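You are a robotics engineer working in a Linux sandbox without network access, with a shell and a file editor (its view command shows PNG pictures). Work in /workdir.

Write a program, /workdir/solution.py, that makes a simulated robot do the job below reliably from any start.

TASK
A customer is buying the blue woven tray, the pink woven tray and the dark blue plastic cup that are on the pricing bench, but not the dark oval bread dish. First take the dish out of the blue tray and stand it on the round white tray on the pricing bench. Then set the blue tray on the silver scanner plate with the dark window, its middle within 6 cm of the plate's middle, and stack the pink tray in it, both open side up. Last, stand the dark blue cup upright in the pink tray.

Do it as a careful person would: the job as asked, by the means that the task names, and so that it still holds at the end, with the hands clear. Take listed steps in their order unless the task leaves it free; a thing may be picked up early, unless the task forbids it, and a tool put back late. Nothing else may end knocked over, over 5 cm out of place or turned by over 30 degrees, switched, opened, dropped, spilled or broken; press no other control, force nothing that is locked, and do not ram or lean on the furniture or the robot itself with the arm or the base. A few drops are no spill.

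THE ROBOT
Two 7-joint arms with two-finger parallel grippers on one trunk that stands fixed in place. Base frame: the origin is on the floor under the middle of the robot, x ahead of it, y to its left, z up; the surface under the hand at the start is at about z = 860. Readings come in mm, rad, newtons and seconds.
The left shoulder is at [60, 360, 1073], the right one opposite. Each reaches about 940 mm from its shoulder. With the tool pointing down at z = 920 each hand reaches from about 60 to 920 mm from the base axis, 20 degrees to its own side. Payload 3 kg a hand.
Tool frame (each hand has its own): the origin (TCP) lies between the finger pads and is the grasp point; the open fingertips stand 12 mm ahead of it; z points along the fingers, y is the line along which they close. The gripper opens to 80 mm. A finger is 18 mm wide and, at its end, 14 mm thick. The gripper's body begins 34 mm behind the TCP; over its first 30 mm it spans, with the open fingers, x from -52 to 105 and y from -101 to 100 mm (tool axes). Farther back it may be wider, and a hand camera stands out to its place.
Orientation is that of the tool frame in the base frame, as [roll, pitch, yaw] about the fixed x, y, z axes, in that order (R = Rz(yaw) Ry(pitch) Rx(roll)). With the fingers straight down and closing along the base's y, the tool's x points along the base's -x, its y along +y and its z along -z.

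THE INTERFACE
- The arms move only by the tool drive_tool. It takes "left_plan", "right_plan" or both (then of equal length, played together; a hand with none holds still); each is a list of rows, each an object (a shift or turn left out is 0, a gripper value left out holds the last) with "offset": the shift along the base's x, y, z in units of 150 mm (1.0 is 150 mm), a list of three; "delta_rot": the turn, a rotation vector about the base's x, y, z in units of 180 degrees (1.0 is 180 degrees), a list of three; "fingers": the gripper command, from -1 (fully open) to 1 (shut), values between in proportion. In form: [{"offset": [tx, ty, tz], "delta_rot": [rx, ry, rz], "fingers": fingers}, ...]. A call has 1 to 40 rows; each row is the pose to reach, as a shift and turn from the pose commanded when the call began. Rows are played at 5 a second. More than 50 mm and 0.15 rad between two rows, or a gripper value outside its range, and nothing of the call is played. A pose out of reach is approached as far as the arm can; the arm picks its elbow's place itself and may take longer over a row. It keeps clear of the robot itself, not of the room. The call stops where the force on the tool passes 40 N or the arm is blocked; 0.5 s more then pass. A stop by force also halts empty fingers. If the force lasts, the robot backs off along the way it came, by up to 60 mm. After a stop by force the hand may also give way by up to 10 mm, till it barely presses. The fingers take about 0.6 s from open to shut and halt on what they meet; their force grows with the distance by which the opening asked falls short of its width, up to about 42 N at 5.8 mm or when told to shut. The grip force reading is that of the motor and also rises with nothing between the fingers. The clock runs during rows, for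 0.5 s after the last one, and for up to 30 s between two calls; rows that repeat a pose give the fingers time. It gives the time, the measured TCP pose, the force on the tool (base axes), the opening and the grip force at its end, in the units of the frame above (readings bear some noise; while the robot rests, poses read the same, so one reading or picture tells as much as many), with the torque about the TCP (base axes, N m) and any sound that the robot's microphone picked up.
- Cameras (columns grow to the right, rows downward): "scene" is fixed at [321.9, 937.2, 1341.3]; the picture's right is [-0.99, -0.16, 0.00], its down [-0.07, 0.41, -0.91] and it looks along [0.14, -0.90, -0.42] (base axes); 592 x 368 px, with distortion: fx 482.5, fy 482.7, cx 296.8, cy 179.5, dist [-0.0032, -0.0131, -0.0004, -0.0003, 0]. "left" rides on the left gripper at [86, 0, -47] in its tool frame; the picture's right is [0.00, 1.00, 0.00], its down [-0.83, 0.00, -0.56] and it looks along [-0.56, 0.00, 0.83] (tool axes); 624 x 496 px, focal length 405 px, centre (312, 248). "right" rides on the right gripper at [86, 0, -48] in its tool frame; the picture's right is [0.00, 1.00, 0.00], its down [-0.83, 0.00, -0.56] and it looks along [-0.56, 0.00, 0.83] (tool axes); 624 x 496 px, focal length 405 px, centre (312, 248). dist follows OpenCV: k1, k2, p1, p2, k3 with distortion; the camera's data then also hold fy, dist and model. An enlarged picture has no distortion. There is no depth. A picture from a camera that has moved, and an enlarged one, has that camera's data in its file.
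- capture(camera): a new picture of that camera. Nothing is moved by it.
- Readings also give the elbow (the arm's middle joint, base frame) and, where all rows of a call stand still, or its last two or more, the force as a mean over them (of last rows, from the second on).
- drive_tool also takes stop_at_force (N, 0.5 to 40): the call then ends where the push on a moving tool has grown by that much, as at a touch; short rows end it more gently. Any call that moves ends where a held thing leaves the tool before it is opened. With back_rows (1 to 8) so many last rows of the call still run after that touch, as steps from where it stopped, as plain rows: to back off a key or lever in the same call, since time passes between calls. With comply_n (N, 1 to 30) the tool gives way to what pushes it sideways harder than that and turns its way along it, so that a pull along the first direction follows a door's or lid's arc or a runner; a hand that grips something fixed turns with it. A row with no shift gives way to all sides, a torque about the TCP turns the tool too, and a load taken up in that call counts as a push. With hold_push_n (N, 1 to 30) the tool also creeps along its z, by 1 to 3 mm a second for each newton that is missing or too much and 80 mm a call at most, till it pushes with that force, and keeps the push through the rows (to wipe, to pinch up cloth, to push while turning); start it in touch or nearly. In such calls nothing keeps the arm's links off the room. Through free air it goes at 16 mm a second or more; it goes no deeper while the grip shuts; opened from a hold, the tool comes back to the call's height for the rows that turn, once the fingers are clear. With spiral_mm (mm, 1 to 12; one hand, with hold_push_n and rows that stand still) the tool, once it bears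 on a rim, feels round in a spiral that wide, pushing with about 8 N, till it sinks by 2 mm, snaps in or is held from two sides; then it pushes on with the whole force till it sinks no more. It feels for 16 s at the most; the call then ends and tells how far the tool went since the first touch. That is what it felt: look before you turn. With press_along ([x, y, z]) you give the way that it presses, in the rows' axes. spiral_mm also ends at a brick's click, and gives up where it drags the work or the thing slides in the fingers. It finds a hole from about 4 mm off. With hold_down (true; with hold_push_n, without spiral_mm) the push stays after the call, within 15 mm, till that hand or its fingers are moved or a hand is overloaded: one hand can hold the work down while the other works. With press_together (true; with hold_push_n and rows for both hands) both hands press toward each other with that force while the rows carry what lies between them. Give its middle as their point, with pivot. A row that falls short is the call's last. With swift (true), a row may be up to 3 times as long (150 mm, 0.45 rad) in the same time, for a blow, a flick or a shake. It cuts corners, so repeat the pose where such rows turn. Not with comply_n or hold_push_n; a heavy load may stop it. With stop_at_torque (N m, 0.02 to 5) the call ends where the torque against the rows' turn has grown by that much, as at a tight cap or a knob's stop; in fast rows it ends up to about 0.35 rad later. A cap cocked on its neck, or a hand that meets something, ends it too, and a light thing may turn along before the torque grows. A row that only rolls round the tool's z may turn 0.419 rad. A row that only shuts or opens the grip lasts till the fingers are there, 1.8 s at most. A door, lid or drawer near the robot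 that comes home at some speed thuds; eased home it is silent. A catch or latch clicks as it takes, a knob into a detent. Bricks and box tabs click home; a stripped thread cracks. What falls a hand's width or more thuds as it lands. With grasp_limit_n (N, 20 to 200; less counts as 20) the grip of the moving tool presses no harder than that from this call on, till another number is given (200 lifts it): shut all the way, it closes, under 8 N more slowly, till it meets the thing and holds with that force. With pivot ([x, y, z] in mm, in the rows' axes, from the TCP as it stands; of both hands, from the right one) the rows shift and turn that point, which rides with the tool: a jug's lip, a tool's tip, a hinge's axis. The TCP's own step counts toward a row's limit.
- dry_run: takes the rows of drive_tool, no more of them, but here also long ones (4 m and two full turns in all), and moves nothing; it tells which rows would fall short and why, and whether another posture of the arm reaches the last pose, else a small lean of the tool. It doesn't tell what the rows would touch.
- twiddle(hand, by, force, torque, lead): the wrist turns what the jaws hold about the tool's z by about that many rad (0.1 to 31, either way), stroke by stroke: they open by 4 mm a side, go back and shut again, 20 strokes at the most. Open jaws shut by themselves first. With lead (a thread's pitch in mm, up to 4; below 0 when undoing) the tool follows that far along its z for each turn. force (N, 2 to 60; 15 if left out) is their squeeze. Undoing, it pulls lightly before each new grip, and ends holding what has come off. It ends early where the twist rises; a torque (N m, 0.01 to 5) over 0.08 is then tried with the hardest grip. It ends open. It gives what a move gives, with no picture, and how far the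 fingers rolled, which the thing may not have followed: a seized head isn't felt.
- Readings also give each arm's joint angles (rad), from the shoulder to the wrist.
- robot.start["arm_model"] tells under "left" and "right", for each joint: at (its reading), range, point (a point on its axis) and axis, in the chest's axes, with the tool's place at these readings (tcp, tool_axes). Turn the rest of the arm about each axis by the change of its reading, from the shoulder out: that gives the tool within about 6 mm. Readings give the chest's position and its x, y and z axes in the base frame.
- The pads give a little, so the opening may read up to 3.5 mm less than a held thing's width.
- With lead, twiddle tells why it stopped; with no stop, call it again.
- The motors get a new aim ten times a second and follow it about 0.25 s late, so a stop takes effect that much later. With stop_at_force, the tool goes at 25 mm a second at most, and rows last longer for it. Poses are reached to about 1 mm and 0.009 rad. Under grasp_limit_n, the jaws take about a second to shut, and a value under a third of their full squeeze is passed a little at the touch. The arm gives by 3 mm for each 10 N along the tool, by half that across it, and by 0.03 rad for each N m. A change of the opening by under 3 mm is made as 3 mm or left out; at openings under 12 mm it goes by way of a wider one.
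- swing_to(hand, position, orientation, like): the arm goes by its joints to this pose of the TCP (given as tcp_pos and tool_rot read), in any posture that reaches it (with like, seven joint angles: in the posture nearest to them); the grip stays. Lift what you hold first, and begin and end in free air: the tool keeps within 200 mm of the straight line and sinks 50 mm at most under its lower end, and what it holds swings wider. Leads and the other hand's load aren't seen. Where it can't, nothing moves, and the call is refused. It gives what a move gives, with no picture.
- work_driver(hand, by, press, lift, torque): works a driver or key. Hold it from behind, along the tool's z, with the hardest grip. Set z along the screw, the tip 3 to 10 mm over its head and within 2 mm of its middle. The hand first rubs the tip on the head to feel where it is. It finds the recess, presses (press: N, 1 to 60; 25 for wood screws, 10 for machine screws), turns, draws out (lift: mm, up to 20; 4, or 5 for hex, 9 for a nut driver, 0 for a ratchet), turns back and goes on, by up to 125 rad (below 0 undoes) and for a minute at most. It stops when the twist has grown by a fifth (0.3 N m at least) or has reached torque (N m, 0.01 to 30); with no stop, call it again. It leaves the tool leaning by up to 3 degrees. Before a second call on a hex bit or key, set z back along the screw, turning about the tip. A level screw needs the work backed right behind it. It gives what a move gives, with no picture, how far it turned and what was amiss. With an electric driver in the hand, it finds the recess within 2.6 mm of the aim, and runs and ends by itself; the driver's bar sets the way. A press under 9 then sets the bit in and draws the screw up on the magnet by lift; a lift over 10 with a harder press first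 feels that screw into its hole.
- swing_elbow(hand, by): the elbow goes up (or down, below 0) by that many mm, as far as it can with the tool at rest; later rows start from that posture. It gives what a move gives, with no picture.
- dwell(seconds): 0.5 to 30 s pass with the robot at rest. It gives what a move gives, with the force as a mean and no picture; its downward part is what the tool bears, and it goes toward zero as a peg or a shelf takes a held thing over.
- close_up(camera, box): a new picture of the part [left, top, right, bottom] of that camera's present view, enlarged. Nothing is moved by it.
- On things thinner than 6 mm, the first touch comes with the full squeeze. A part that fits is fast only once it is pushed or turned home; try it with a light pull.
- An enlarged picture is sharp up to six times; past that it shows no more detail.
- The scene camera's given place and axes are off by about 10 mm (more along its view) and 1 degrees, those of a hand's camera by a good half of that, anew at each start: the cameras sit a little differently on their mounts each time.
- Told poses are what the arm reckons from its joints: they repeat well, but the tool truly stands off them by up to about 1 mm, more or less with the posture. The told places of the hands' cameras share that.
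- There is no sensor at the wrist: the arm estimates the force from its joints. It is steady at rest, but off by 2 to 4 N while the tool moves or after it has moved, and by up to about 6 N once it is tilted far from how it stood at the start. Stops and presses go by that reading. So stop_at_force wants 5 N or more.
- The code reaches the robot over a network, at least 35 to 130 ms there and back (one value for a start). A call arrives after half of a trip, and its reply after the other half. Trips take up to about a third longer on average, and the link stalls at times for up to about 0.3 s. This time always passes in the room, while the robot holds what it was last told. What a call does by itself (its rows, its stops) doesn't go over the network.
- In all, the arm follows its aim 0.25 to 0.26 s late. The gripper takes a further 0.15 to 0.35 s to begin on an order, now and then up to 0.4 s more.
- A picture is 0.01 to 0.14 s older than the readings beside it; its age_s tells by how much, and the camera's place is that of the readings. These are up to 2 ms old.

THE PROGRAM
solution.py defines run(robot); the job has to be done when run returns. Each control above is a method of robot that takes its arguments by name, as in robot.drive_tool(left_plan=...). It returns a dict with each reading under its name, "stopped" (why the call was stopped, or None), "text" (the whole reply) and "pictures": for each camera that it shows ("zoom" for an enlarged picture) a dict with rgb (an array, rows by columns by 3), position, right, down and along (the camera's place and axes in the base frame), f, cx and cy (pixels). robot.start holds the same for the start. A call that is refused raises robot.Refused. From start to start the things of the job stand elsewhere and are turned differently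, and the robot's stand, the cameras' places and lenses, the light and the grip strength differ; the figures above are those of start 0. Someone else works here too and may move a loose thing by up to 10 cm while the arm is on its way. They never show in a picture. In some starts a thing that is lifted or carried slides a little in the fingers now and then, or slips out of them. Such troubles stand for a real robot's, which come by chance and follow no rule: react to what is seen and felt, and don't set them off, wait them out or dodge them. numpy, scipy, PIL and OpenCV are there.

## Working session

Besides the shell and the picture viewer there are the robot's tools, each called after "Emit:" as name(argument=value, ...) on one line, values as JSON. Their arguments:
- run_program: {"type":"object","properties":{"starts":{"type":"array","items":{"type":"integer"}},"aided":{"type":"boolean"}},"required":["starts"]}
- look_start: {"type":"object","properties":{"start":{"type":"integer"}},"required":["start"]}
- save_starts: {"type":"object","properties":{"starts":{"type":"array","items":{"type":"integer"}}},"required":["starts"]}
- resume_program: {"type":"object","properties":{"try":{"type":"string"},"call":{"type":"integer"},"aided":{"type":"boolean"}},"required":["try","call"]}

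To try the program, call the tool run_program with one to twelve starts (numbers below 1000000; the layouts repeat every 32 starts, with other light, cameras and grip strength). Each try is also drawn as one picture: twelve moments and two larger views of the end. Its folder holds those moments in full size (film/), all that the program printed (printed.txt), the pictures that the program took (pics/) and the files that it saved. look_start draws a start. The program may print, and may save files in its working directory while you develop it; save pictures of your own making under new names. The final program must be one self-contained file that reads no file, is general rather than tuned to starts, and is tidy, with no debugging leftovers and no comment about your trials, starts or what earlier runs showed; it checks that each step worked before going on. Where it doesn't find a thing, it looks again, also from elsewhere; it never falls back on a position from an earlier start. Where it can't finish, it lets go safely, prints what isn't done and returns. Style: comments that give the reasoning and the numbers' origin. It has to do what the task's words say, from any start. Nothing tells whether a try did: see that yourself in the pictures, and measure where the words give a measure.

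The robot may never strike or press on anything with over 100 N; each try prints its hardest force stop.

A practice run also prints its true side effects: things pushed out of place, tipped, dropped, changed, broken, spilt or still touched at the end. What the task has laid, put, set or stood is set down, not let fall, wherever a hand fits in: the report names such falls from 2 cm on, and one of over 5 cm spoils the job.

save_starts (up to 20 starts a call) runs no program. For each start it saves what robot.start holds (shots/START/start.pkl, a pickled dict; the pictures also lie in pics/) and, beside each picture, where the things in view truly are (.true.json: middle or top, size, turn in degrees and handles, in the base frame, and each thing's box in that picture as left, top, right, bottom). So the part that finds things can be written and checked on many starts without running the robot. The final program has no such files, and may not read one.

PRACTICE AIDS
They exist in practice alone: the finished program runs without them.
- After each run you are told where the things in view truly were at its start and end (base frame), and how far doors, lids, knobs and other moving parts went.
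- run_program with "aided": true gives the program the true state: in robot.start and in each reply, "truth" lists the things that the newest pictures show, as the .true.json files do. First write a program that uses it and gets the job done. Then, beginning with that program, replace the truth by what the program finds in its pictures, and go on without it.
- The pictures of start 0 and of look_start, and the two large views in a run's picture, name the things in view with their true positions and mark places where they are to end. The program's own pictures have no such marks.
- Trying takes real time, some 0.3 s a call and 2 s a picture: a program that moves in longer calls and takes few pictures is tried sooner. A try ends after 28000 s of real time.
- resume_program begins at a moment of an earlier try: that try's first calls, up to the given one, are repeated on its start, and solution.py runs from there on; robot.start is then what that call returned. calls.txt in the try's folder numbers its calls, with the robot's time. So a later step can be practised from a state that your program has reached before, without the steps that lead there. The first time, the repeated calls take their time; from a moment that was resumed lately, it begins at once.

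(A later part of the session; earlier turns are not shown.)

```bash
cd /workdir; sed -n 330,760p solution.py
```

```text
def fit_outline(sights, shape, pose, freedom, pivot=None):
    """Move a pose until the outline lies on the edges in all sights, each a (view, mask).

    Edges are sought within a shrinking reach, in pixels, or in mm where a pixel is less. Each
    picture may shift a little by itself: a calibrated camera is still 0.4 mm and 0.0015 rad off."""
    slack = [0.4 + 0.0015 * np.linalg.norm(view.local(pose[:3, 3])) for view, _ in sights]
    shows_turn = shape.period or is_lying(pose)
    freedom = np.r_[freedom * (1, 1, 1, 1, 1, 1 if shows_turn else 0.1), np.repeat(slack, 2)]
    moved = np.zeros(len(freedom))
    for reach in (9, 6, 4, 3, 3):
        about = shape.middle(pose) if pivot is None else pivot
        rows, misses, on_edge, shown = [np.zeros((0, len(moved)))], [[]], [[]], 0.0
        for index, (view, mask) in enumerate(sights):
            own = slice(6 + 2 * index, 8 + 2 * index)
            seen_at = shifted(pose, view.pose[:3, :2] @ moved[own])
            points, pixels, normal, share = outline_pixels(view, mask, shape, seen_at)
            if len(points) < 5:
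                continue
            local = view.local(points)
            scale = view.f / local[:, 2]
            miss, strong = match_edges(view, shape, pixels, normal, reach, np.maximum(scale * 0.7, 1))
            by_local = np.c_[normal, -(normal * local[:, :2]).sum(1) / local[:, 2]] * scale[:, None]
            by_point = by_local @ view.pose[:3, :3].T
            slopes = np.zeros((len(points), len(moved)))
            slopes[:, :6] = np.c_[by_point, np.cross(points - about, by_point)]
            slopes[:, own] = by_local[:, :2]
            # An edge is good to about 0.6 px, the modelled shape to about 0.8 mm.
            noise = np.hypot(0.6, 0.8 * scale)
            rows.append((slopes / noise[:, None])[strong])
            misses.append((miss / noise)[strong])
            on_edge.append(strong & (np.abs(miss) < 2 * noise))
            shown = max(shown, share)
        rows, misses, on_edge = np.vstack(rows), np.concatenate(misses), np.concatenate(on_edge)
        step = np.zeros(len(moved))
        for _ in range(4):
            # Stray edges are weighted down; neighbours err alike, so ten points count as one.
            weight = 0.1 / (1 + ((misses - rows @ step) / (0.4 * reach)) ** 2) ** 2
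            step = np.linalg.solve(rows.T @ (rows * weight[:, None]) + np.diag(freedom ** -2.0),
                                   rows.T @ (weight * misses) - moved / freedom ** 2)
        moved += step
        pose = nudged(pose, step[:6], about)
    return Fit(pose, shown, on_edge.sum() / max(len(on_edge), 1), on_edge.sum())


def blueness(sights, pose):
    """How much bluer a tray's inside is than its surroundings: about 1 if it is blue, -0.2 if pink.

    Both have one outline and a pale lip, so their edges alone do not tell them apart."""
    steps = [0.0]
    for view, mask in sights:
        pixels = view.project(np.array([place(pose, SHAPES["blue"].rim * (k, k, 1)) for k in (0.88, 1.12)]))
        steps += list(colour_step(SHAPES["blue"], *view.sample(pixels))[is_open(mask, pixels).all(0)])
    return np.median(steps)


def standing_guesses(sights, shape, foot_z, area, count=3):
    """The likeliest poses of a thing that stands upright with its middle in an area (x0, y0, x1, y1).

    The pictures are rectified at the rim's height, and the rim is slid and turned over them."""
    cell, gap, ways = 4.0, 2, 24
    border = int(shape.radius / cell) + 2
    xs, ys = (np.arange(low - border * cell, high + (border + 1) * cell, cell)
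              for low, high in (area[::2], area[1::2]))
    plane = np.stack(np.meshgrid(xs, ys, [foot_z + shape.height], indexing="ij"), -1)[:, :, 0]
    votes = np.full((ways,) + plane.shape[:2], np.nan, np.float32)
    for view, mask in sights:
        pixels = view.project(plane)
        flat = cv2.GaussianBlur(view.sample(pixels), (0, 0), 0.6)
        hidden = ~is_open(mask, pixels)
        for way in range(ways):
            dx, dy = gap * direction(way * 360 / ways)[:2]
            inside, outside = (cv2.warpAffine(flat, np.float32([[1, 0, s * dy], [0, 1, s * dx]]),
                                              flat.shape[1::-1], borderMode=cv2.BORDER_REPLICATE)
                               for s in (1, -1))
            vote = np.clip(colour_step(shape, inside, outside) / 0.7, -0.3, 1)
            votes[way] = np.fmax(votes[way], np.where(hidden, np.nan, vote))
    votes = np.nan_to_num(votes, nan=0.25)  # what no camera sees speaks only a little for a pose

    skip = len(shape.rim) // 48
    rim = shape.rim[skip // 2::skip]
    facing = heading((np.roll(shape.rim, -1, 0) - np.roll(shape.rim, 1, 0))[skip // 2::skip].T) - 90
    # Turn in steps that move the rim's far points by two cells.
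    yaws = np.arange(0, shape.period or 1, np.degrees(2 * cell / shape.radius))
    size = (len(xs) - 2 * border, len(ys) - 2 * border)
    best, best_yaw = np.full(size, -1.0), np.zeros(size)
    for yaw in yaws:
        cells = np.rint(rim @ turn("z", yaw).T / cell).astype(int)[:, :2] + border
        way = np.rint((facing + yaw) * ways / 360).astype(int) % ways
        score = sum(votes[w, i:i + size[0], j:j + size[1]] for w, (i, j) in zip(way, cells)) / len(rim)
        best_yaw[score > best] = yaw
        best = np.maximum(best, score)
    guesses = []
    for _ in range(count):
        i, j = np.unravel_index(best.argmax(), size)
        guesses.append(level_pose(xs[i + border], ys[j + border], foot_z, best_yaw[i, j]))
        best[max(i - 6, 0):i + 7, max(j - 6, 0):j + 7] = -1
    return guesses


def fit_window(views, area):
    """The scanner's window in the picture that shows it best; uncalibrated ones disagree on its place.

    Gaps in the outline weigh heavily, for the black label beside the window can pass for its end."""
    fits = [fit_outline(sights, WINDOW, guess, UNCALIBRATED)
            for sights in ([(view, view.mask([]))] for view in views)
            for guess in standing_guesses(sights, WINDOW, PLATE_TOP, area)]
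    return max(fits, key=lambda fit: fit.points * fit.support ** 4)


def calibrate(views, window):
    """The camera's error on its mount and the window's pose, from views of the fixed window.

    Seen with the hand turned, the mount's error turns along while the window stays put."""
    edges, near = [], np.r_[window[:2, 3] - 60, window[:2, 3] + 60]
    for view in views:
        pose = turned_like(fit_window([view], near).pose, window, WINDOW.period)
        points, pixels, normal, _ = outline_pixels(view, view.mask([]), WINDOW, pose)
        miss, strong = match_edges(view, WINDOW, pixels, normal, 3)
        good = strong & (np.abs(miss) < 1.5)
        edges.append((place(np.linalg.inv(pose), points[good]),
                      (pixels + miss[:, None] * normal)[good], normal[good]))

    def window_at(unknown):
        return level_pose(*(window[:2, 3] + unknown[6:8]), PLATE_TOP, yaw_of(window) + unknown[8])

    def misses(unknown):
        # Expected sizes: mount 4 mm and 0.007 rad an axis, edge bias 0.3 px, each arm pose 0.5 mm.
        parts = [unknown[:3] / 4, unknown[3:6] / 0.007, unknown[9:10] / 0.3, unknown[10:] / 0.5]
        for view, slack, (points, pixels, normal) in zip(views, unknown[10:].reshape(-1, 3), edges):
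            view.correct(unknown[:6])
            seen = view.project(place(window_at(unknown), points) + slack)
            parts.append((((seen - pixels) * normal).sum(1) + unknown[9]) / 0.5)
        return np.concatenate(parts)

    found = least_squares(misses, np.zeros(10 + 3 * len(views)), x_scale="jac", loss="soft_l1", f_scale=3)
    return found.x[:6], window_at(found.x)


# ---------------------------------------------------------------- the arms

HANDS = ("left", "right")
OTHER = {"left": "right", "right": "left"}
SIDE = {"left": 1, "right": -1}
SHOULDER = {hand: np.array([60.0, 360.0 * SIDE[hand], 1073.0]) for hand in HANDS}
WRIST = (0, 0, -207.0)   # the wrist's middle in the tool frame, from the arm model
CAMERA = make_pose((86, 0, -47.5), turn("y", -34.1) @ turn("z", 90))   # as described: right, down, along

# Steps per row (mm, rad): the drive allows 50 and 0.15; a thing held by its rim is swung gently.
BRISK, GENTLE, SLOW, CREEP = (46.0, 0.135), (26.0, 0.075), (12.0, 0.05), (3.0, 0.02)


def box_corners(low, high):
    return np.array(list(itertools.product(*zip(low, high))), float)


def box_skin(low, high, spacing=8.0):
    axes = [np.linspace(a, b, int(np.ceil((b - a) / spacing)) + 1) for a, b in zip(low, high)]
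    points = np.stack(np.meshgrid(*axes), -1).reshape(-1, 3)
    return points[((points == low) | (points == high)).any(1)]


# Boxes in the tool frame: the gripper's body as described, its camera, and the wrist behind both.
HAND_BOXES = (((-52, -101, -104), (34, 101, -34)), ((34, -24, -104), (105, 24, -34)),
              ((-75, -75, -280), (75, 75, -104)))
HAND_SKIN = np.vstack([box_skin(*box, spacing) for box, spacing in zip(HAND_BOXES, (8, 8, 15))])


def fingers(opening, margin=0.0):
    """Corners of both fingers in the tool frame; they thicken from 14 mm towards the body."""
    inner = opening / 2 - margin
    corners = [(x * (9 + margin), y, z) for x in (-1, 1)
               for z, thick in ((12 + margin, 14), (-34, 28)) for y in (inner, inner + thick + 2 * margin)]
    return [np.array(corners) * (1, side, 1) for side in (-1, 1)]


def hand_skin(*openings, margin=0.0):
    """Points on the hand in the tool frame, with the fingers at each of these openings."""
    shares = np.linspace(0, 1, 8)[:, None, None]
    shanks = [tip + shares * (root - tip) for opening in openings for corners in fingers(opening, margin)
              for tip, root in [(corners[corners[:, 2] > 0], corners[corners[:, 2] < 0])]]
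    return np.vstack([HAND_SKIN] + [shank.reshape(-1, 3) for shank in shanks])


def wrist_twist(hand, pose):
    """Roughly how far the last joint is from the middle of its range, which ends at 164 degrees.

    In the middle, the camera is turned 45 degrees from facing the shoulder."""
    arm = heading(place(pose, WRIST) - SHOULDER[hand])
    return wrap(heading(-pose[:3, 0]) - arm + 45 * SIDE[hand])


def turn_needed(hand, a, b):
    """The turn about the vertical from tool pose a to b, the way round that the wrist allows."""
    arm = [heading(place(pose, WRIST) - SHOULDER[hand]) for pose in (a, b)]
    return wrist_twist(hand, b) - wrist_twist(hand, a) + wrap(arm[1] - arm[0])


def stretch(hand, pose):
    return np.linalg.norm(place(pose, WRIST) - SHOULDER[hand])


def within_reach(hand, pose, spare=0.0):
    """A quick test; the dry run has the last word. The arm is folded at 270 mm, straight at 805."""
    return 270 + spare < stretch(hand, pose) < 798 - spare and abs(wrist_twist(hand, pose)) < 172 - spare / 2


def densify(hand, start, keys, pace):
    """Poses from a first one through all key poses, no farther apart than the pace."""
    poses = []
    for a, b in zip([start] + keys, keys):
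        swing = turn_needed(hand, a, b)
        unswung = make_pose(b[:3, 3], turn("z", -swing) @ b[:3, :3])
        rest = rotation_between(a, unswung)
        angle = np.hypot(np.radians(swing) + rest[2], np.linalg.norm(rest[:2]))
        count = int(max(np.linalg.norm(b[:3, 3] - a[:3, 3]) / pace[0], angle / pace[1])) + 1
        for share in np.arange(1, count + 1) / count:
            pose = blend(a, unswung, share)
            poses.append(make_pose(pose[:3, 3], turn("z", share * swing) @ pose[:3, :3]))
    return poses


def plan_rows(start, poses):
    """Rows for drive_tool. A rotation vector is continued past half a turn instead of flipping."""
    rows, last = [], np.zeros(3)
    for pose in poses:
        vector = rotation_between(start, pose)
        if np.linalg.norm(vector - last) > np.pi:
            vector = vector - 2 * np.pi * unit(vector + 1e-9)
        last = vector
        rows.append({"offset": ((pose[:3, 3] - start[:3, 3]) / 150).tolist(),
                     "delta_rot": (vector / np.pi).tolist()})
    return rows


def looking_at(eye, target, facing):
    """The tool pose whose camera looks from the eye at the target, the fingers towards `facing`."""
    along = unit(np.asarray(target, float) - eye)
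    down = unit(np.cross(along, direction(facing + 90)))
    return make_pose(eye, np.c_[np.cross(down, along), down, along]) @ np.linalg.inv(CAMERA)


class Arms:
    """Absolute moves, grips and calibrated pictures on top of the robot's calls."""

    def __init__(self, robot):
        self.robot = robot
        self.reading = robot.start
        self.aim = {hand: self.measured(hand) for hand in HANDS}
        self.mount = {hand: np.zeros(6) for hand in HANDS}
        self.shut = {hand: False for hand in HANDS}

    def measured(self, hand):
        rotation = Rotation.from_euler("xyz", self.reading[hand + "_tool_rot"]).as_matrix()
        return make_pose(self.reading[hand + "_tcp_pos"], rotation)

    def opening(self, hand):
        return self.reading[hand + "_opening"]

    def holds(self, hand):
        """Shut on nothing the fingers read 0; on the thinnest wall, a tray's, about 2 mm."""
        return self.shut[hand] and self.opening(hand) > 0.7

    def play(self, paths, opening=None, **options):
        """Play a list of poses for each hand given. True if nothing stopped or held back an arm."""
        length = max(map(len, paths.values()))
        paths = {hand: poses + poses[-1:] * (length - len(poses)) for hand, poses in paths.items()}
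        calls = -(-length // 40)
        for part in np.array_split(np.arange(length), calls):
            plans = {hand + "_plan": plan_rows(self.aim[hand], [poses[i] for i in part])
                     for hand, poses in paths.items()}
            if opening is not None:
                for row in itertools.chain(*plans.values()):
                    row["fingers"] = 1 - opening / 40
                self.shut.update(dict.fromkeys(paths, opening == 0))
            self.reading = self.robot.drive_tool(**plans, **options)
            if "left the tool" in self.reading["text"]:   # the fingers may not have closed up yet
                self.shut.update(dict.fromkeys(paths, False))
            # Rows count from the commanded pose. A load bends the arm off it, but only a call
            # that is cut short resets it to the measured one.
            if self.reading["stopped"] or "out of reach" in self.reading["text"]:
                self.aim.update({hand: self.measured(hand) for hand in paths})
                return False
            self.aim.update({hand: poses[part[-1]] for hand, poses in paths.items()})
        return True

    def true_up(self, hand):
        """In free air an empty hand follows its aim to 1 mm. More than twice that is an error in
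        the aim, left by a call that was cut short while the hand was in touch."""
        if np.linalg.norm(self.measured(hand)[:3, 3] - self.aim[hand][:3, 3]) > 2:
            self.aim[hand] = self.measured(hand)

    def is_wound_up(self, hand):
        """The shoulder's first and third joints can drift against each other till one is at its end."""
        return np.abs(self.reading[hand + "_joint angles"][0:3:2]).max() > 1.0

    def raise_elbow(self, hand):
        """Close to its shoulder the arm leans back and swings its elbow out. Reaching forward from
        there would lead the elbow round the shoulder, and wind the arm up."""
        _, lean, swing = self.reading[hand + "_joint angles"][:3]
        if lean < 0 and abs(swing) > 0.6:
            self.reading = self.robot.swing_elbow(hand=hand, by=200)

    def reset_posture(self, hand):
        """Swing an arm that is in free air back to the posture that the job began with."""
        start = self.robot.start
        try:
            self.reading = self.robot.swing_to(hand=hand, position=start[hand + "_tcp_pos"],
                                               orientation=start[hand + "_tool_rot"],
                                               like=start[hand + "_joint angles"])
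        except self.robot.Refused as refusal:
            print(f"The {hand} arm stays as it is: {refusal}")
        self.aim[hand] = self.measured(hand)

    def move(self, hand, keys, pace=BRISK, **options):
        return self.move_both({hand: keys}, pace, **options)

    def move_both(self, keys, pace=BRISK, **options):
        """Go through key poses; the last is held for one row, so that a picture is not blurred."""
        paths = {hand: densify(hand, self.aim[hand], poses + poses[-1:], pace)
                 for hand, poses in keys.items()}
        return self.play(paths, **options)

    def set_fingers(self, hand, opening, **options):
        return self.play({hand: [self.aim[hand]] * 3}, opening, **options)

    def can_follow(self, hand, other_pose, keys):
        """Dry-run a path of up to 30 key poses, with the other hand at a given pose."""
        other = OTHER[hand]
        poses = densify(hand, self.aim[hand], keys, (400, 0.8))[:40]
        aside = densify(other, self.aim[other], [other_pose], (400, 0.8))
        aside += aside[-1:] * (len(poses) - len(aside))
        try:
            reply = self.robot.dry_run(**{hand + "_plan": plan_rows(self.aim[hand], poses),
                                          other + "_plan": plan_rows(self.aim[other], aside)})
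        except self.robot.Refused:
            return False
        return "fall short" not in reply["text"]

    def look(self, hand):
        """A picture from a hand's camera, with the fingers and the other arm masked."""
        view = View(self.robot.capture(camera=hand)["pictures"][hand], self.mount[hand])
        for side in HANDS:
            for corners in fingers(self.opening(side), margin=4):
                view.cover(view.covered, place(self.measured(side), corners))
        other = self.measured(OTHER[hand])
        for box in HAND_BOXES:
            view.cover(view.covered, place(other, box_corners(*box)))
        joints = (place(other, WRIST), self.reading[OTHER[hand] + "_elbow"])
        link = box_corners((-70,) * 3, (70,) * 3)
        view.cover(view.covered, np.vstack([link + joint for joint in joints]))
        return view


# ---------------------------------------------------------------- planning

# The counter's built-in fittings, as boxes in the plate's frame, measured on pictures.
FITTINGS = np.array([
    [(243, -1000, 0), (400, 1000, 300)],    # jar, spare cups and bottle along the back wall
    [(220, -220, 0), (400, 135, 70)],       # keys and label roll
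    [(220, 135, 0), (400, 215, 200)],       # hand scanner
    [(250, -140, 0), (400, 40, 450)],       # display
    [(85, -357, 0), (320, -223, 110)],      # label printer
    [(140, -1000, 0), (400, -380, 90)],     # stamp and pens
    [(-460, -1000, 0), (400, -680, 40)],    # cloth
    [(-154, 835, 0), (400, 1000, 900)],     # shelves
], float)
FRONT_EDGE = -455.0     # of the bench, in the plate's frame

BACK_OFF = 70.0         # from a pinch back along the fingers to where they are clear of the rim
AIR = 1120.0            # a TCP this high passes over everything loose, however the hand is turned
TIGHT, ROOMY = 6.0, 22.0    # least gap allowed (vision is good to 2 mm), and the gap that is plenty
HEADROOM = 15.0         # under a carried thing: enough to pass, little to fall if it slips
SPARE = 12.0            # of the reach is left unplanned, for the corrections after later looks
PRESS = 2.0             # aiming this much too low makes sure of the landing and costs under 10 N
NEAR = 40.0             # a thing this near its goal is set down without another look
LIP = 7.0               # a wall that slides down this far in the pinch brings its lip between the pads
NEST = 5.0              # one tray rests this much higher in the other

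# Only things whose own step is still to come may be put aside for a step.
MAY_MAKE_WAY = {"dish": ["cup", "pink", "blue"], "blue": ["cup", "pink"], "pink": ["cup"], "cup": []}


@dataclass
class Grip:
    """How the fingers take a thing."""
    opening: float      # on the way in and out
    holding: float      # what the fingers shut to
    force: float        # N at most
    draw: float         # the thing is first drawn back along the fingers,
    lift: float         # then lifted straight up, and only then turned or carried
    brush: float = 0.0  # the fingers may come this much closer to things than the rest of the hand

    def __post_init__(self):
        self.skin = hand_skin(self.opening, self.holding, margin=-self.brush)


# On a wall, with 20 mm of play to each side and the full squeeze.
PINCH = Grip(opening=44, holding=0, force=200, draw=0, lift=30)
# On the walls of two nested trays, which are too heavy for a pinch to lift level.
DRAG = replace(PINCH, lift=0)
# Round a fallen cup, which may lie against a wall: lightly, as it is thin, then out from under any
# rim, and high enough to swing it upright.
CLASP = Grip(opening=80, holding=70, force=20, draw=40, lift=70, brush=4)


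class Room:
    """The fittings and the given things as obstacles: a point cloud and a map of heights."""
    CELL, HALF = 5.0, 220

    def __init__(self, plate, poses, keep_free=()):
        self.to_plate = np.linalg.inv(plate)
        self.heights = np.zeros((2 * self.HALF, 2 * self.HALF), np.float32)
        bodies = [[place(plate, box_corners(*box))] for box in FITTINGS]
        clouds = [np.zeros((1, 3)), *keep_free]
        for name, pose in poses.items():
            # Hands and things come from above, so the space under a flared rim counts as filled.
            shape = SHAPES[name]
            clouds += [place(pose, shape.skin)] + [place(pose, shape.rim) - drop * UP for drop in range(0, 60, 6)]
            bodies.append([place(pose, shape.corners), place(pose, shape.foot + shape.floor * UP)])
        self.tree = cKDTree(np.vstack(clouds))
        # From the lowest body up, draw its top and then, for a vessel, its floor.
        for part in itertools.chain(*sorted(bodies, key=lambda parts: parts[0][:, 2].max())):
            cv2.fillConvexPoly(self.heights, cv2.convexHull(self.cells(part)), part[:, 2].max() - BENCH)
        self.heights = cv2.dilate(self.heights, cv2.getStructuringElement(cv2.MORPH_ELLIPSE, (7, 7)))

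    def cells(self, points):
        cells = np.rint(place(self.to_plate, points)[:, :2] / self.CELL) + self.HALF
        return np.clip(cells, 0, 2 * self.HALF - 1).astype(np.int32)

    def gap(self, points):
        """The least distance from the points to an obstacle, as far as it is under ROOMY."""
```

```bash
cd /workdir; sed -n 760,1180p solution.py
```

```text
        """The least distance from the points to an obstacle, as far as it is under ROOMY."""
        local = place(self.to_plate, points)[:, None]
        outside = np.maximum(np.maximum(FITTINGS[:, 0] - local, local - FITTINGS[:, 1]), 0)
        return min(self.tree.query(points, distance_upper_bound=ROOMY)[0].min(),
                   np.sqrt((outside ** 2).sum(2).min()), ROOMY)

    def hand_gap(self, grip, tool):
        points = place(tool, grip.skin)
        return min(self.gap(points), points[:, 2].min() - BENCH)

    def approach_gap(self, grip, tool):
        """The hand's least gap at a grip and on its way in."""
        gap = self.hand_gap(grip, tool)
        return gap if gap < TIGHT else min(gap, self.hand_gap(grip, backed_off(tool)))

    def height_at(self, points):
        """For each point, the height of the tallest thing within 15 mm of it."""
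        column, row = self.cells(points).T
        return self.heights[row, column]

    def rise(self, points):
        """How far the points must be raised to be over all that."""
        return (BENCH + self.height_at(points) - points[:, 2]).max()


def crowding(gap):
    """Cost of a gap: nothing when roomy, 2 when tight, and forbidden below that."""
    return 2 * ((ROOMY - gap) / (ROOMY - TIGHT)) ** 2 if gap >= TIGHT else np.inf


def strain(hand, tool):
    """Cost of a pose near the wrist's limit, so close that the elbow swings out, so far that the
    arm is nearly straight, or on the other arm's side."""
    twist, reach = abs(wrist_twist(hand, tool)), stretch(hand, tool)
    excess = ((twist - 140) / 40, (twist - 158) / 4, (330 - reach) / 30, (reach - 760) / 40,
              -SIDE[hand] * tool[1, 3] / 300)
    return np.maximum(excess, 0).sum()


def upright(tool, degrees):
    """The tool rolled about the rim towards the vertical, which lifts the gripper's low corner."""
    return tool @ make_pose(rotation=turn("x", degrees * np.sign(tool[2, 1])))


def rolls(shape):
    """(cost, degrees) by which the hand may stand more upright than the wall at pick or release."""
    return [(degrees / 10, degrees) for degrees in (0, 5, 10, 14, 18, 22, 26) if degrees <= shape.wall]


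def pinches(shape, pose):
    """Each way to pinch a thing with the pads flat on its wall, as a list of variants: (cost, tool
    pose in the thing's frame once it is held, tool pose for the pick).

    Long things are taken at mid-side, where their weight has the least leverage."""
    bearings = (90, -90) if shape.period else range(0, 360, 20)
    offsets = (0, 30, -30) if shape.radius > 200 else (0,)
    lean = np.radians(shape.wall)
    for bearing, offset, side in itertools.product(bearings, offsets, (1, -1)):
        out, along = direction(bearing), direction(bearing + 90)
        x, z = side * along, -(out * np.sin(lean) + UP * np.cos(lean))
        position = out * shape.pinch[0] + UP * shape.pinch[1] + offset * along
        held = make_pose(position, np.c_[x, np.cross(z, x), z])
        yield [(abs(offset) / 30 + cost, held, upright(pose @ held, roll)) for cost, roll in rolls(shape)]


def clasps(shape, pose, leans):
    """The same for the cup on its side, taken round its body near the end that the hand leans to.

    The more the hand leans towards the mouth now, the less it leans once the cup stands. With the
    TCP 8 mm over the cup's axis, the gripper's body clears that end. Rolled round the axis, the
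    hand gets a finger between the cup and a wall; at 28 degrees the other one is 5 mm off the floor."""
    for lean, side in itertools.product(leans, (1, -1)):
        z = -turn("y", -lean)[:, 0]
        over = make_pose((shape.height - 13 if lean > 0 else 25) * UP - 8 * z,
                         np.c_[np.cross(side * direction(90), z), side * direction(90), z])
        yield [((45 - lean + abs(roll)) / 20, held, pose @ held) for roll in (0, 15, -15, 28, -28)
               for held in [level_pose(0, 0, 0, heading(pose[2, :3]) + roll) @ over]]


def backed_off(tool, distance=BACK_OFF):
    return shifted(tool, -distance * tool[:3, 2])


def in_air(hand, tool):
    """Straight above, or drawn towards the shoulder where that would stretch the arm."""
    raised = shifted(tool, max(AIR - tool[2, 3], 0) * UP)
    return shifted(raised, max(stretch(hand, raised) - 770, 0) * direction(heading(SHOULDER[hand] - tool[:3, 3])))


def sag_of(name, held):
    """By how much a pinched wall has turned between the pads."""
    return max(np.degrees(np.arcsin(abs(held[2, 1]))) - SHAPES[name].wall, 0)


def on_lip(name, opening):
    """Whether the pads are on a tray's or the dish's lip: 5 mm thick, where the wall has 2 or 3."""
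    return name != "cup" and opening > 4


def hangs(name, held):
    """Whether a tray or the dish hangs from its lip. Flat between the pads, a wall sags by under 5 degrees."""
    return name != "cup" and (held[2, 3] >= SHAPES[name].pinch[1] + LIP or sag_of(name, held) > 10)


def drooping(name, held):
    """Where a thing's skin may yet get to in the pinch.

    Once it hangs, the lip parts the pads and the thing sags by its leverage, a tray by 30 degrees.
    Till then there is room for the slide and 40 % of that: a higher way would mean a harder fall."""
    shape = SHAPES[name]
    full = 30 * shape.pinch[0] / SHAPES["blue"].pinch[0]
    slide, sag = (0, full - sag_of(name, held)) if hangs(name, held) else (shape.height - shape.pinch[1], 0.4 * full)
    step = np.r_[0, 0, -slide, np.radians(sag) * unit(np.cross(held[:3, 3], UP))]
    return place(nudged(np.eye(4), step, held[:3, 3]), shape.skin)


@dataclass
class Target:
    """Where a thing is to go: (cost, pose) for each acceptable pose, and the vessel that is in."""
    goals: list
    vessel: str = None
    aside: bool = False     # only out of the way for now


def release_pose(name, target, goal, held, roll):
    """The tool's pose when it lets go. The sag in the grip ends as the thing lands.

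    A finger does not fit between nested walls, so a tray is let go with its far side resting in
    the other (6 degrees of roll) and the outer fingertip 4 mm over that one's rim (27 mm up)."""
    sag = sag_of(name, held)
    if name == "pink" and target.vessel:
        return shifted(upright(goal @ held, sag + max(roll, 6)), 27 * UP)
    return shifted(upright(goal @ held, sag + roll), -PRESS * UP)


@dataclass
class Plan:
    """One move of one thing."""
    cost: float
    name: str
    hand: str
    grip: Grip
    held: np.ndarray    # the tool in the thing's frame while it is carried
    pick: np.ndarray    # the tool when it takes hold
    goal: np.ndarray = None   # the thing when it has been set down
    put: np.ndarray = None    # the tool when it lets go

    @property
    def arrival(self):
        """The thing as it comes down on its goal. One that hangs stays aslant, for to level it the
        hand would have to lean further than the wrist allows; it levels itself as it lands."""
        sag = sag_of(self.name, self.held) * hangs(self.name, self.held)
        return upright(self.goal @ self.held, sag) @ np.linalg.inv(self.held)


class Planner:
    """Chooses hand, grip, goal and route for bringing one thing to a target.

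    Costs have no unit: 1 is a mild drawback, such as a gap of 11 mm or a wrist 10 degrees off the wall."""

    def __init__(self, plate, poses, name, target, keep_free=()):
        self.name, self.shape, self.pose, self.target = name, SHAPES[name], poses[name], target
        others = {other: pose for other, pose in poses.items() if other != name}
        self.room = Room(plate, others)
        self.loaded = name != "cup" and any(self.shape.bears(self.pose, place(pose, SHAPES[other].skin))
                                            for other, pose in others.items())
        others.pop(target.vessel, None)
        # The finger that lets go of a tray or the dish is meant to come close to the vessel's rim.
        self.beside = self.room if name == "cup" else Room(plate, others)
        reserved = Room(plate, others, keep_free)
        least = TIGHT if target.vessel == "blue" else 0   # where one tray stands, the other fits too
        # A goal close beside something taller than the vessels would mean a high carry.
        goals = [(cost + crowding(max(reserved.gap(skin), least)) + max(reserved.rise(skin) - 70, 0) / 50, goal)
                 for cost, goal in target.goals for skin in [place(goal, self.shape.skin)]]
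        self.goals = sorted((item for item in goals if item[0] < np.inf), key=lambda item: item[0])

    def plans(self):
        """All plans that are clear and in reach, the best first; none while it bears another thing."""
        if self.loaded:
            return []
        ways = [(PINCH, variants) for variants in pinches(self.shape, self.pose)]
        if self.name == "cup" and is_lying(self.pose):
            leans = range(45, -46 if any(is_lying(goal) for _, goal in self.goals) else 0, -10)
            ways += [(CLASP, variants) for variants in clasps(self.shape, self.pose, leans)]
        plans = []
        for hand, (grip, variants) in itertools.product(HANDS, ways):
            picks = [Plan(cost + strain(hand, pick) + crowding(self.room.approach_gap(grip, pick)),
                          self.name, hand, grip, held, pick) for cost, held, pick in variants
                     if within_reach(hand, pick, SPARE) and within_reach(hand, backed_off(pick), SPARE)]
            if picks:
                plans.append(self.with_ending(min(picks, key=lambda plan: plan.cost), SPARE))
        return sorted(filter(None, plans), key=lambda plan: plan.cost)

    def with_ending(self, plan, spare):
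        """The plan with the best goal and release for its grip, or None."""
        best, bound = None, np.inf
        for (cost, goal), (more, roll) in itertools.product(self.goals, rolls(self.shape)):
            cost += plan.cost + more
            if cost >= bound:
                continue
            put = release_pose(self.name, self.target, goal, plan.held, roll)
            if within_reach(plan.hand, put, spare) and within_reach(plan.hand, shifted(put, 80 * UP), spare):
                cost += strain(plan.hand, put) + abs(turn_needed(plan.hand, plan.pick, put)) / 300
                cost += crowding(self.beside.hand_gap(plan.grip, put)) if cost < bound else 0
                if cost < bound:
                    best, bound = replace(plan, cost=cost, goal=goal, put=put), cost
        return best

    def route(self, plan, start):
        """Tool poses that carry the thing as low as it can go from `start` to over its goal.

        The turn is tried early, throughout and late, and the way straight and bowed. On a long
        way there has to be room for the thing to droop."""
        hand, held, arrival = plan.hand, plan.held, plan.arrival
        cloud = np.vstack([place(held, hand_skin(plan.grip.holding)), self.shape.skin]
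                          + [drooping(self.name, held)] * int(apart(start, arrival) > NEAR))
        # The tall fittings' boxes are roomy: a part that is in one already need not rise over it.
        cloud = cloud[self.room.height_at(place(start, cloud)) < 190]
        stance = make_pose(rotation=arrival[:3, :3])
        yaw = heading((start @ held)[:3, 0]) - heading((stance @ held)[:3, 0])
        swing = turn_needed(hand, level_pose(*start[:3, 3], yaw) @ stance @ held, arrival @ held)
        way = arrival[:3, 3] - start[:3, 3]
        length = np.linalg.norm(way[:2])
        shares = np.linspace(0, 1, int((length + abs(np.radians(swing)) * self.shape.radius) / 20) + 2)
        best, bound = None, np.inf
        for (begin, end), bow in itertools.product(((0, 1), (0, 0.6), (0.4, 1)), (0, 0.15, -0.15, 0.3, -0.3)):
            spots = start[:3, 3] + np.outer(shares, way) + bow * np.outer(np.sin(np.pi * shares), np.cross(UP, way))
            yaws = yaw + swing * np.clip((shares - begin) / (end - begin), 0, 1)
            poses = [level_pose(x, y, BENCH, angle) @ stance for (x, y, _), angle in zip(spots, yaws)]
            lifts = maximum_filter1d([self.room.rise(place(pose, cloud)) for pose in poses], 3) + HEADROOM
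            lifts = np.minimum(np.maximum.accumulate(lifts), np.maximum.accumulate(lifts[::-1])[::-1])
            tools = [shifted(pose, lift * UP) @ held for pose, lift in zip(poses, lifts)]
            cost = lifts.max() + lifts.mean() + 100 * abs(bow) + 10 * (end - begin < 1)
            if cost < bound and lifts.max() < 220 and all(within_reach(hand, tool) for tool in tools):
                best, bound = tools, cost
        return best


def floor_pose(name, pose):
    """The level frame on a vessel's floor."""
    return level_pose(*pose[:2, 3], pose[2, 3] + SHAPES[name].floor, yaw_of(pose))


def target_for(name, plate, poses):
    """Where the task wants a thing."""
    if name == "dish":
        # Crosswise, and up to 22 mm off the middle away from the plate: the trays need the room.
        floor = floor_pose("round", poses["round"])
        away = np.clip((360 - apart(floor, plate)) / 3, 0, 22) * -plate[:3, 0]
        return Target([(abs(off) / 10, level_pose(*(floor[:3, 3] + away), yaw_of(plate) + yaw + off))
                       for yaw in (90, -90) for off in (0, 15, -15, 30, -30)], "round")
    if name == "blue":
        # Of the 60 mm that the task allows, 50 may be used to keep clear of the neighbours. Between
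        # 28 and 45 mm across, the tray's underside catches hard on the plate's edge, so not there.
        grid = list(itertools.product((-20, -10, 0, 10, 20, 48), (-15, 0, 15)))
        return Target([((x * x + y * y) / 50 ** 2 + abs(off) / 20, plate @ level_pose(x, y, 0, yaw + off))
                       for x, y in grid for yaw in (90, -90) for off in (0, 7, -7, 15, -15)])
    if name == "pink":
        return Target([(0, poses["blue"] @ level_pose(0, 0, NEST, yaw)) for yaw in (0, 180)], "blue")
    # The cup's foot (radius 28) stays 15 mm inside the tray's floor (138 by 94 from the middle).
    floor = floor_pose("pink", poses["pink"])
    return Target([(np.hypot(x, y) / 100, floor @ level_pose(x, y, 0, yaw))
                   for x in (0, 45, -45, 90, -90) for y in (0, 25, -25, 50, -50)
                   for yaw in range(0, 360, 30)], "pink")


def remoteness(shape, pose, wish):
    """Cost of a pose that differs from a wished-for one."""
    turned = abs(wrap(yaw_of(pose) - yaw_of(wish), shape.period)) if shape.period else 0
    return apart(pose, wish) / 150 + turned / 50


def parking_for(name, plate, pose, wish, limit=np.inf):
    """Places on the bare bench round a thing's pose, the more like a wished-for pose the better."""
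    shape = SHAPES[name]
    turns = (0, 20, -20, 50, -50, 80, -80) if shape.period else range(0, 360, 60)
    shifts = range(-200, 201, 40)
    goals = [level_pose(pose[0, 3] + x, pose[1, 3] + y, BENCH, yaw_of(pose) + off)
             for x, y, off in itertools.product(shifts, shifts, turns)]
    return Target([(cost, goal) for goal in goals if (cost := remoteness(shape, goal, wish)) < limit
                   and place(np.linalg.inv(plate) @ goal, shape.foot)[:, 0].min() > FRONT_EDGE + 40], aside=True)


def relaying_for(plate, pose):
    """Places for the fallen cup to lie, a hand's width clear of the trays and near the robot.

    When it lies crosswise there, a hand that leans to either end is in reach."""
    grid = itertools.product((-180, -240), (360, 420, -360, -420), (90, -90), (0, 30, -30))
    spots = [(abs(off) / 30, plate @ level_pose(x, y, BENCH - PLATE_TOP, yaw + off) @ ON_ITS_SIDE)
             for x, y, yaw, off in grid]
    return Target([(cost + apart(spot, pose) / 300, spot @ level_pose(0, 0, 0, roll))
                   for cost, spot in spots for roll in range(0, 360, 30)], aside=True)


def direct_choices(name, plate, poses):
    """(cost, planner, plan) for each way to do a step, or first to put aside a thing that crowds it."""
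    target = target_for(name, plate, poses)
    planner = Planner(plate, poses, name, target)
    options = [(plan.cost, planner, plan) for plan in planner.plans()]
    for blocker in (other for other in MAY_MAKE_WAY[name] if other in poses):
        rest = {other: pose for other, pose in poses.items() if other != blocker}
        for free in Planner(plate, rest, name, target).plans()[:1]:
            cost = free.cost + 2.5   # an extra move is worth a little more than one tight gap
            if all(cost < option[0] for option in options):
                needed = [place(tool, free.grip.skin) for tool in (free.pick, backed_off(free.pick), free.put)]
                needed.append(place(free.goal, SHAPES[name].skin))
                parking = parking_for(blocker, plate, poses[blocker], poses[blocker])
                aside = Planner(plate, poses, blocker, parking, needed)
                options += [(cost + plan.cost / 100, aside, plan) for plan in aside.plans()]
    return options


def halfway_choices(name, plate, poses):
    """The same for taking a thing part of the way, where no one grip reaches from pick to goal."""
    pose, goals = poses[name], Planner(plate, poses, name, target_for(name, plate, poses)).goals
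    if name == "cup" and is_lying(pose):
        target = relaying_for(plate, pose)
    elif goals:
        wish = goals[0][1]
        # A move has to gain at least 40 mm or 12 degrees, unless it sets the thing upright.
        closer = np.inf if is_lying(pose) else remoteness(SHAPES[name], pose, wish) - 0.25
        target = parking_for(name, plate, pose, wish, closer)
    else:
        return []
    planner = Planner(plate, poses, name, target)
    return [(plan.cost, planner, plan) for plan in planner.plans()]


def drag_choices(name, plate, poses):
    """The same for sliding the stacked trays back, by as little as will do, if they have been pushed
    off the plate's middle. No finger fits between them to take the pink one out first."""
    goals = [(10 * remoteness(SHAPES[name], goal, poses[name]), goal)
             for _, goal in target_for(name, plate, poses).goals if abs(wrap(yaw_of(goal) - yaw_of(poses[name]))) < 30]
    planner = Planner(plate, {other: pose for other, pose in poses.items() if other != "pink"}, name, Target(goals))
    return [(plan.cost, planner, replace(plan, grip=DRAG)) for plan in planner.plans()]


def onward_choices(plate, poses, plan, target):
    """(cost, target, plan, route) for each way to go on with a held thing.

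    A grip on the lip does not last. A thing that hangs from it is rather set down at a clear place
    nearby and taken afresh, if that saves over 100 mm of way, which is 5 poses of a route."""
    name, targets, ways = plan.name, [target], []
    if hangs(name, plan.held):
        level = upright(plan.pick, -sag_of(name, plan.held)) @ np.linalg.inv(plan.held)
        targets.append(parking_for(name, plate, level, level))
    for detour, option in zip((0, 5), targets):
        planner = Planner(plate, poses, name, option)
        ending = planner.with_ending(plan, SPARE / 2) or planner.with_ending(plan, 0)
        route = ending and planner.route(ending, poses[name])
        if route:
            ways.append((len(route) + detour, option, ending, route))
    return ways


# ---------------------------------------------------------------- keeping track of the things

AREA = (200, -750, 1000, 750)   # the part of the bench that the arms can work on
VESSEL = {"dish": "round", "pink": "blue", "cup": "pink"}   # what goes into what


def convincing(fit):
    """Shadows take up to 40 % of a true outline's edges; a false one seldom finds half."""
    return fit.shown > 0.3 and fit.support > (0.6 if fit.doubt else 0.5)


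class Scene:
    """Where the things are, as last seen. What is not to be found has no pose."""

    def __init__(self, plate):
        self.plate = plate
        self.poses = {}

    def sights(self, name, views, spot=None):
        """The views, masked for the things that reach higher than this one and so can hide it.

        At a given spot, its foot can also be hidden by a lower thing on the camera's side."""
        bodies = {other: place(pose, SHAPES[other].corners) for other, pose in self.poses.items()}
        top = bodies.pop(name)[:, 2].max() if name in bodies else BENCH + SHAPES[name].height

        def hides(other, view):
            pose = self.poses[other]
            return bodies[other][:, 2].max() > top + 3 or (
                spot is not None and apart(view.pose, pose) < apart(view.pose, spot)
                and not SHAPES[other].bears(pose, place(spot, SHAPES[name].skin)))

        return [(view, view.mask([bodies[other] for other in bodies if hides(other, view)])) for view in views]

    def ground(self, name, pose):
        """The height of a thing's foot if it stands at this place."""
        if name == "pink" and "blue" in self.poses and apart(pose, self.poses["blue"]) < 30:
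            return self.poses["blue"][2, 3] + NEST
        for vessel in ("pink", "blue", "round") if name in ("dish", "cup") else ():
            if vessel in self.poses and apart(pose, self.poses[vessel]) < 120:
                return floor_pose(vessel, self.poses[vessel])[2, 3]
        return PLATE_TOP if apart(pose, self.plate) < 120 else BENCH

    def standing_at(self, name, pose):
        return level_pose(*pose[:2, 3], self.ground(name, pose), yaw_of(pose))

    def fit(self, name, sights, guess, freedom, doubt=0.0):
        """A fit that counts for nothing if it lies in the bench or takes the blue tray for the pink."""
        fit = fit_outline(sights, SHAPES[name], guess, freedom)
        if (place(fit.pose, SHAPES[name].corners)[:, 2].min() < BENCH - 7
                or name == "pink" and blueness(sights, fit.pose) > 0.35):
            return replace(fit, support=0.0, points=0)
        return replace(fit, doubt=doubt)

    def check(self, name, views, last):
        """Fit a thing where it was last, standing or leaning as it did then."""
        sights = self.sights(name, views, last if name == "cup" else None)   # the others show only their rims
        fits = [self.fit(name, sights, self.standing_at(name, last), STANDING)]
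        if tilt_of(last) > 1:
            fits.append(self.fit(name, sights, last, RESTING, doubt=0.05))
        return max(fits, key=lambda fit: fit.merit)

    def search(self, name, views):
        """The best fit anywhere. It takes much to believe that a thing does not stand, for a
        tilted outline can also follow the edge of the thing's shadow."""
        sights = self.sights(name, views)
        guesses = standing_guesses(sights, SHAPES[name], BENCH, AREA)
```

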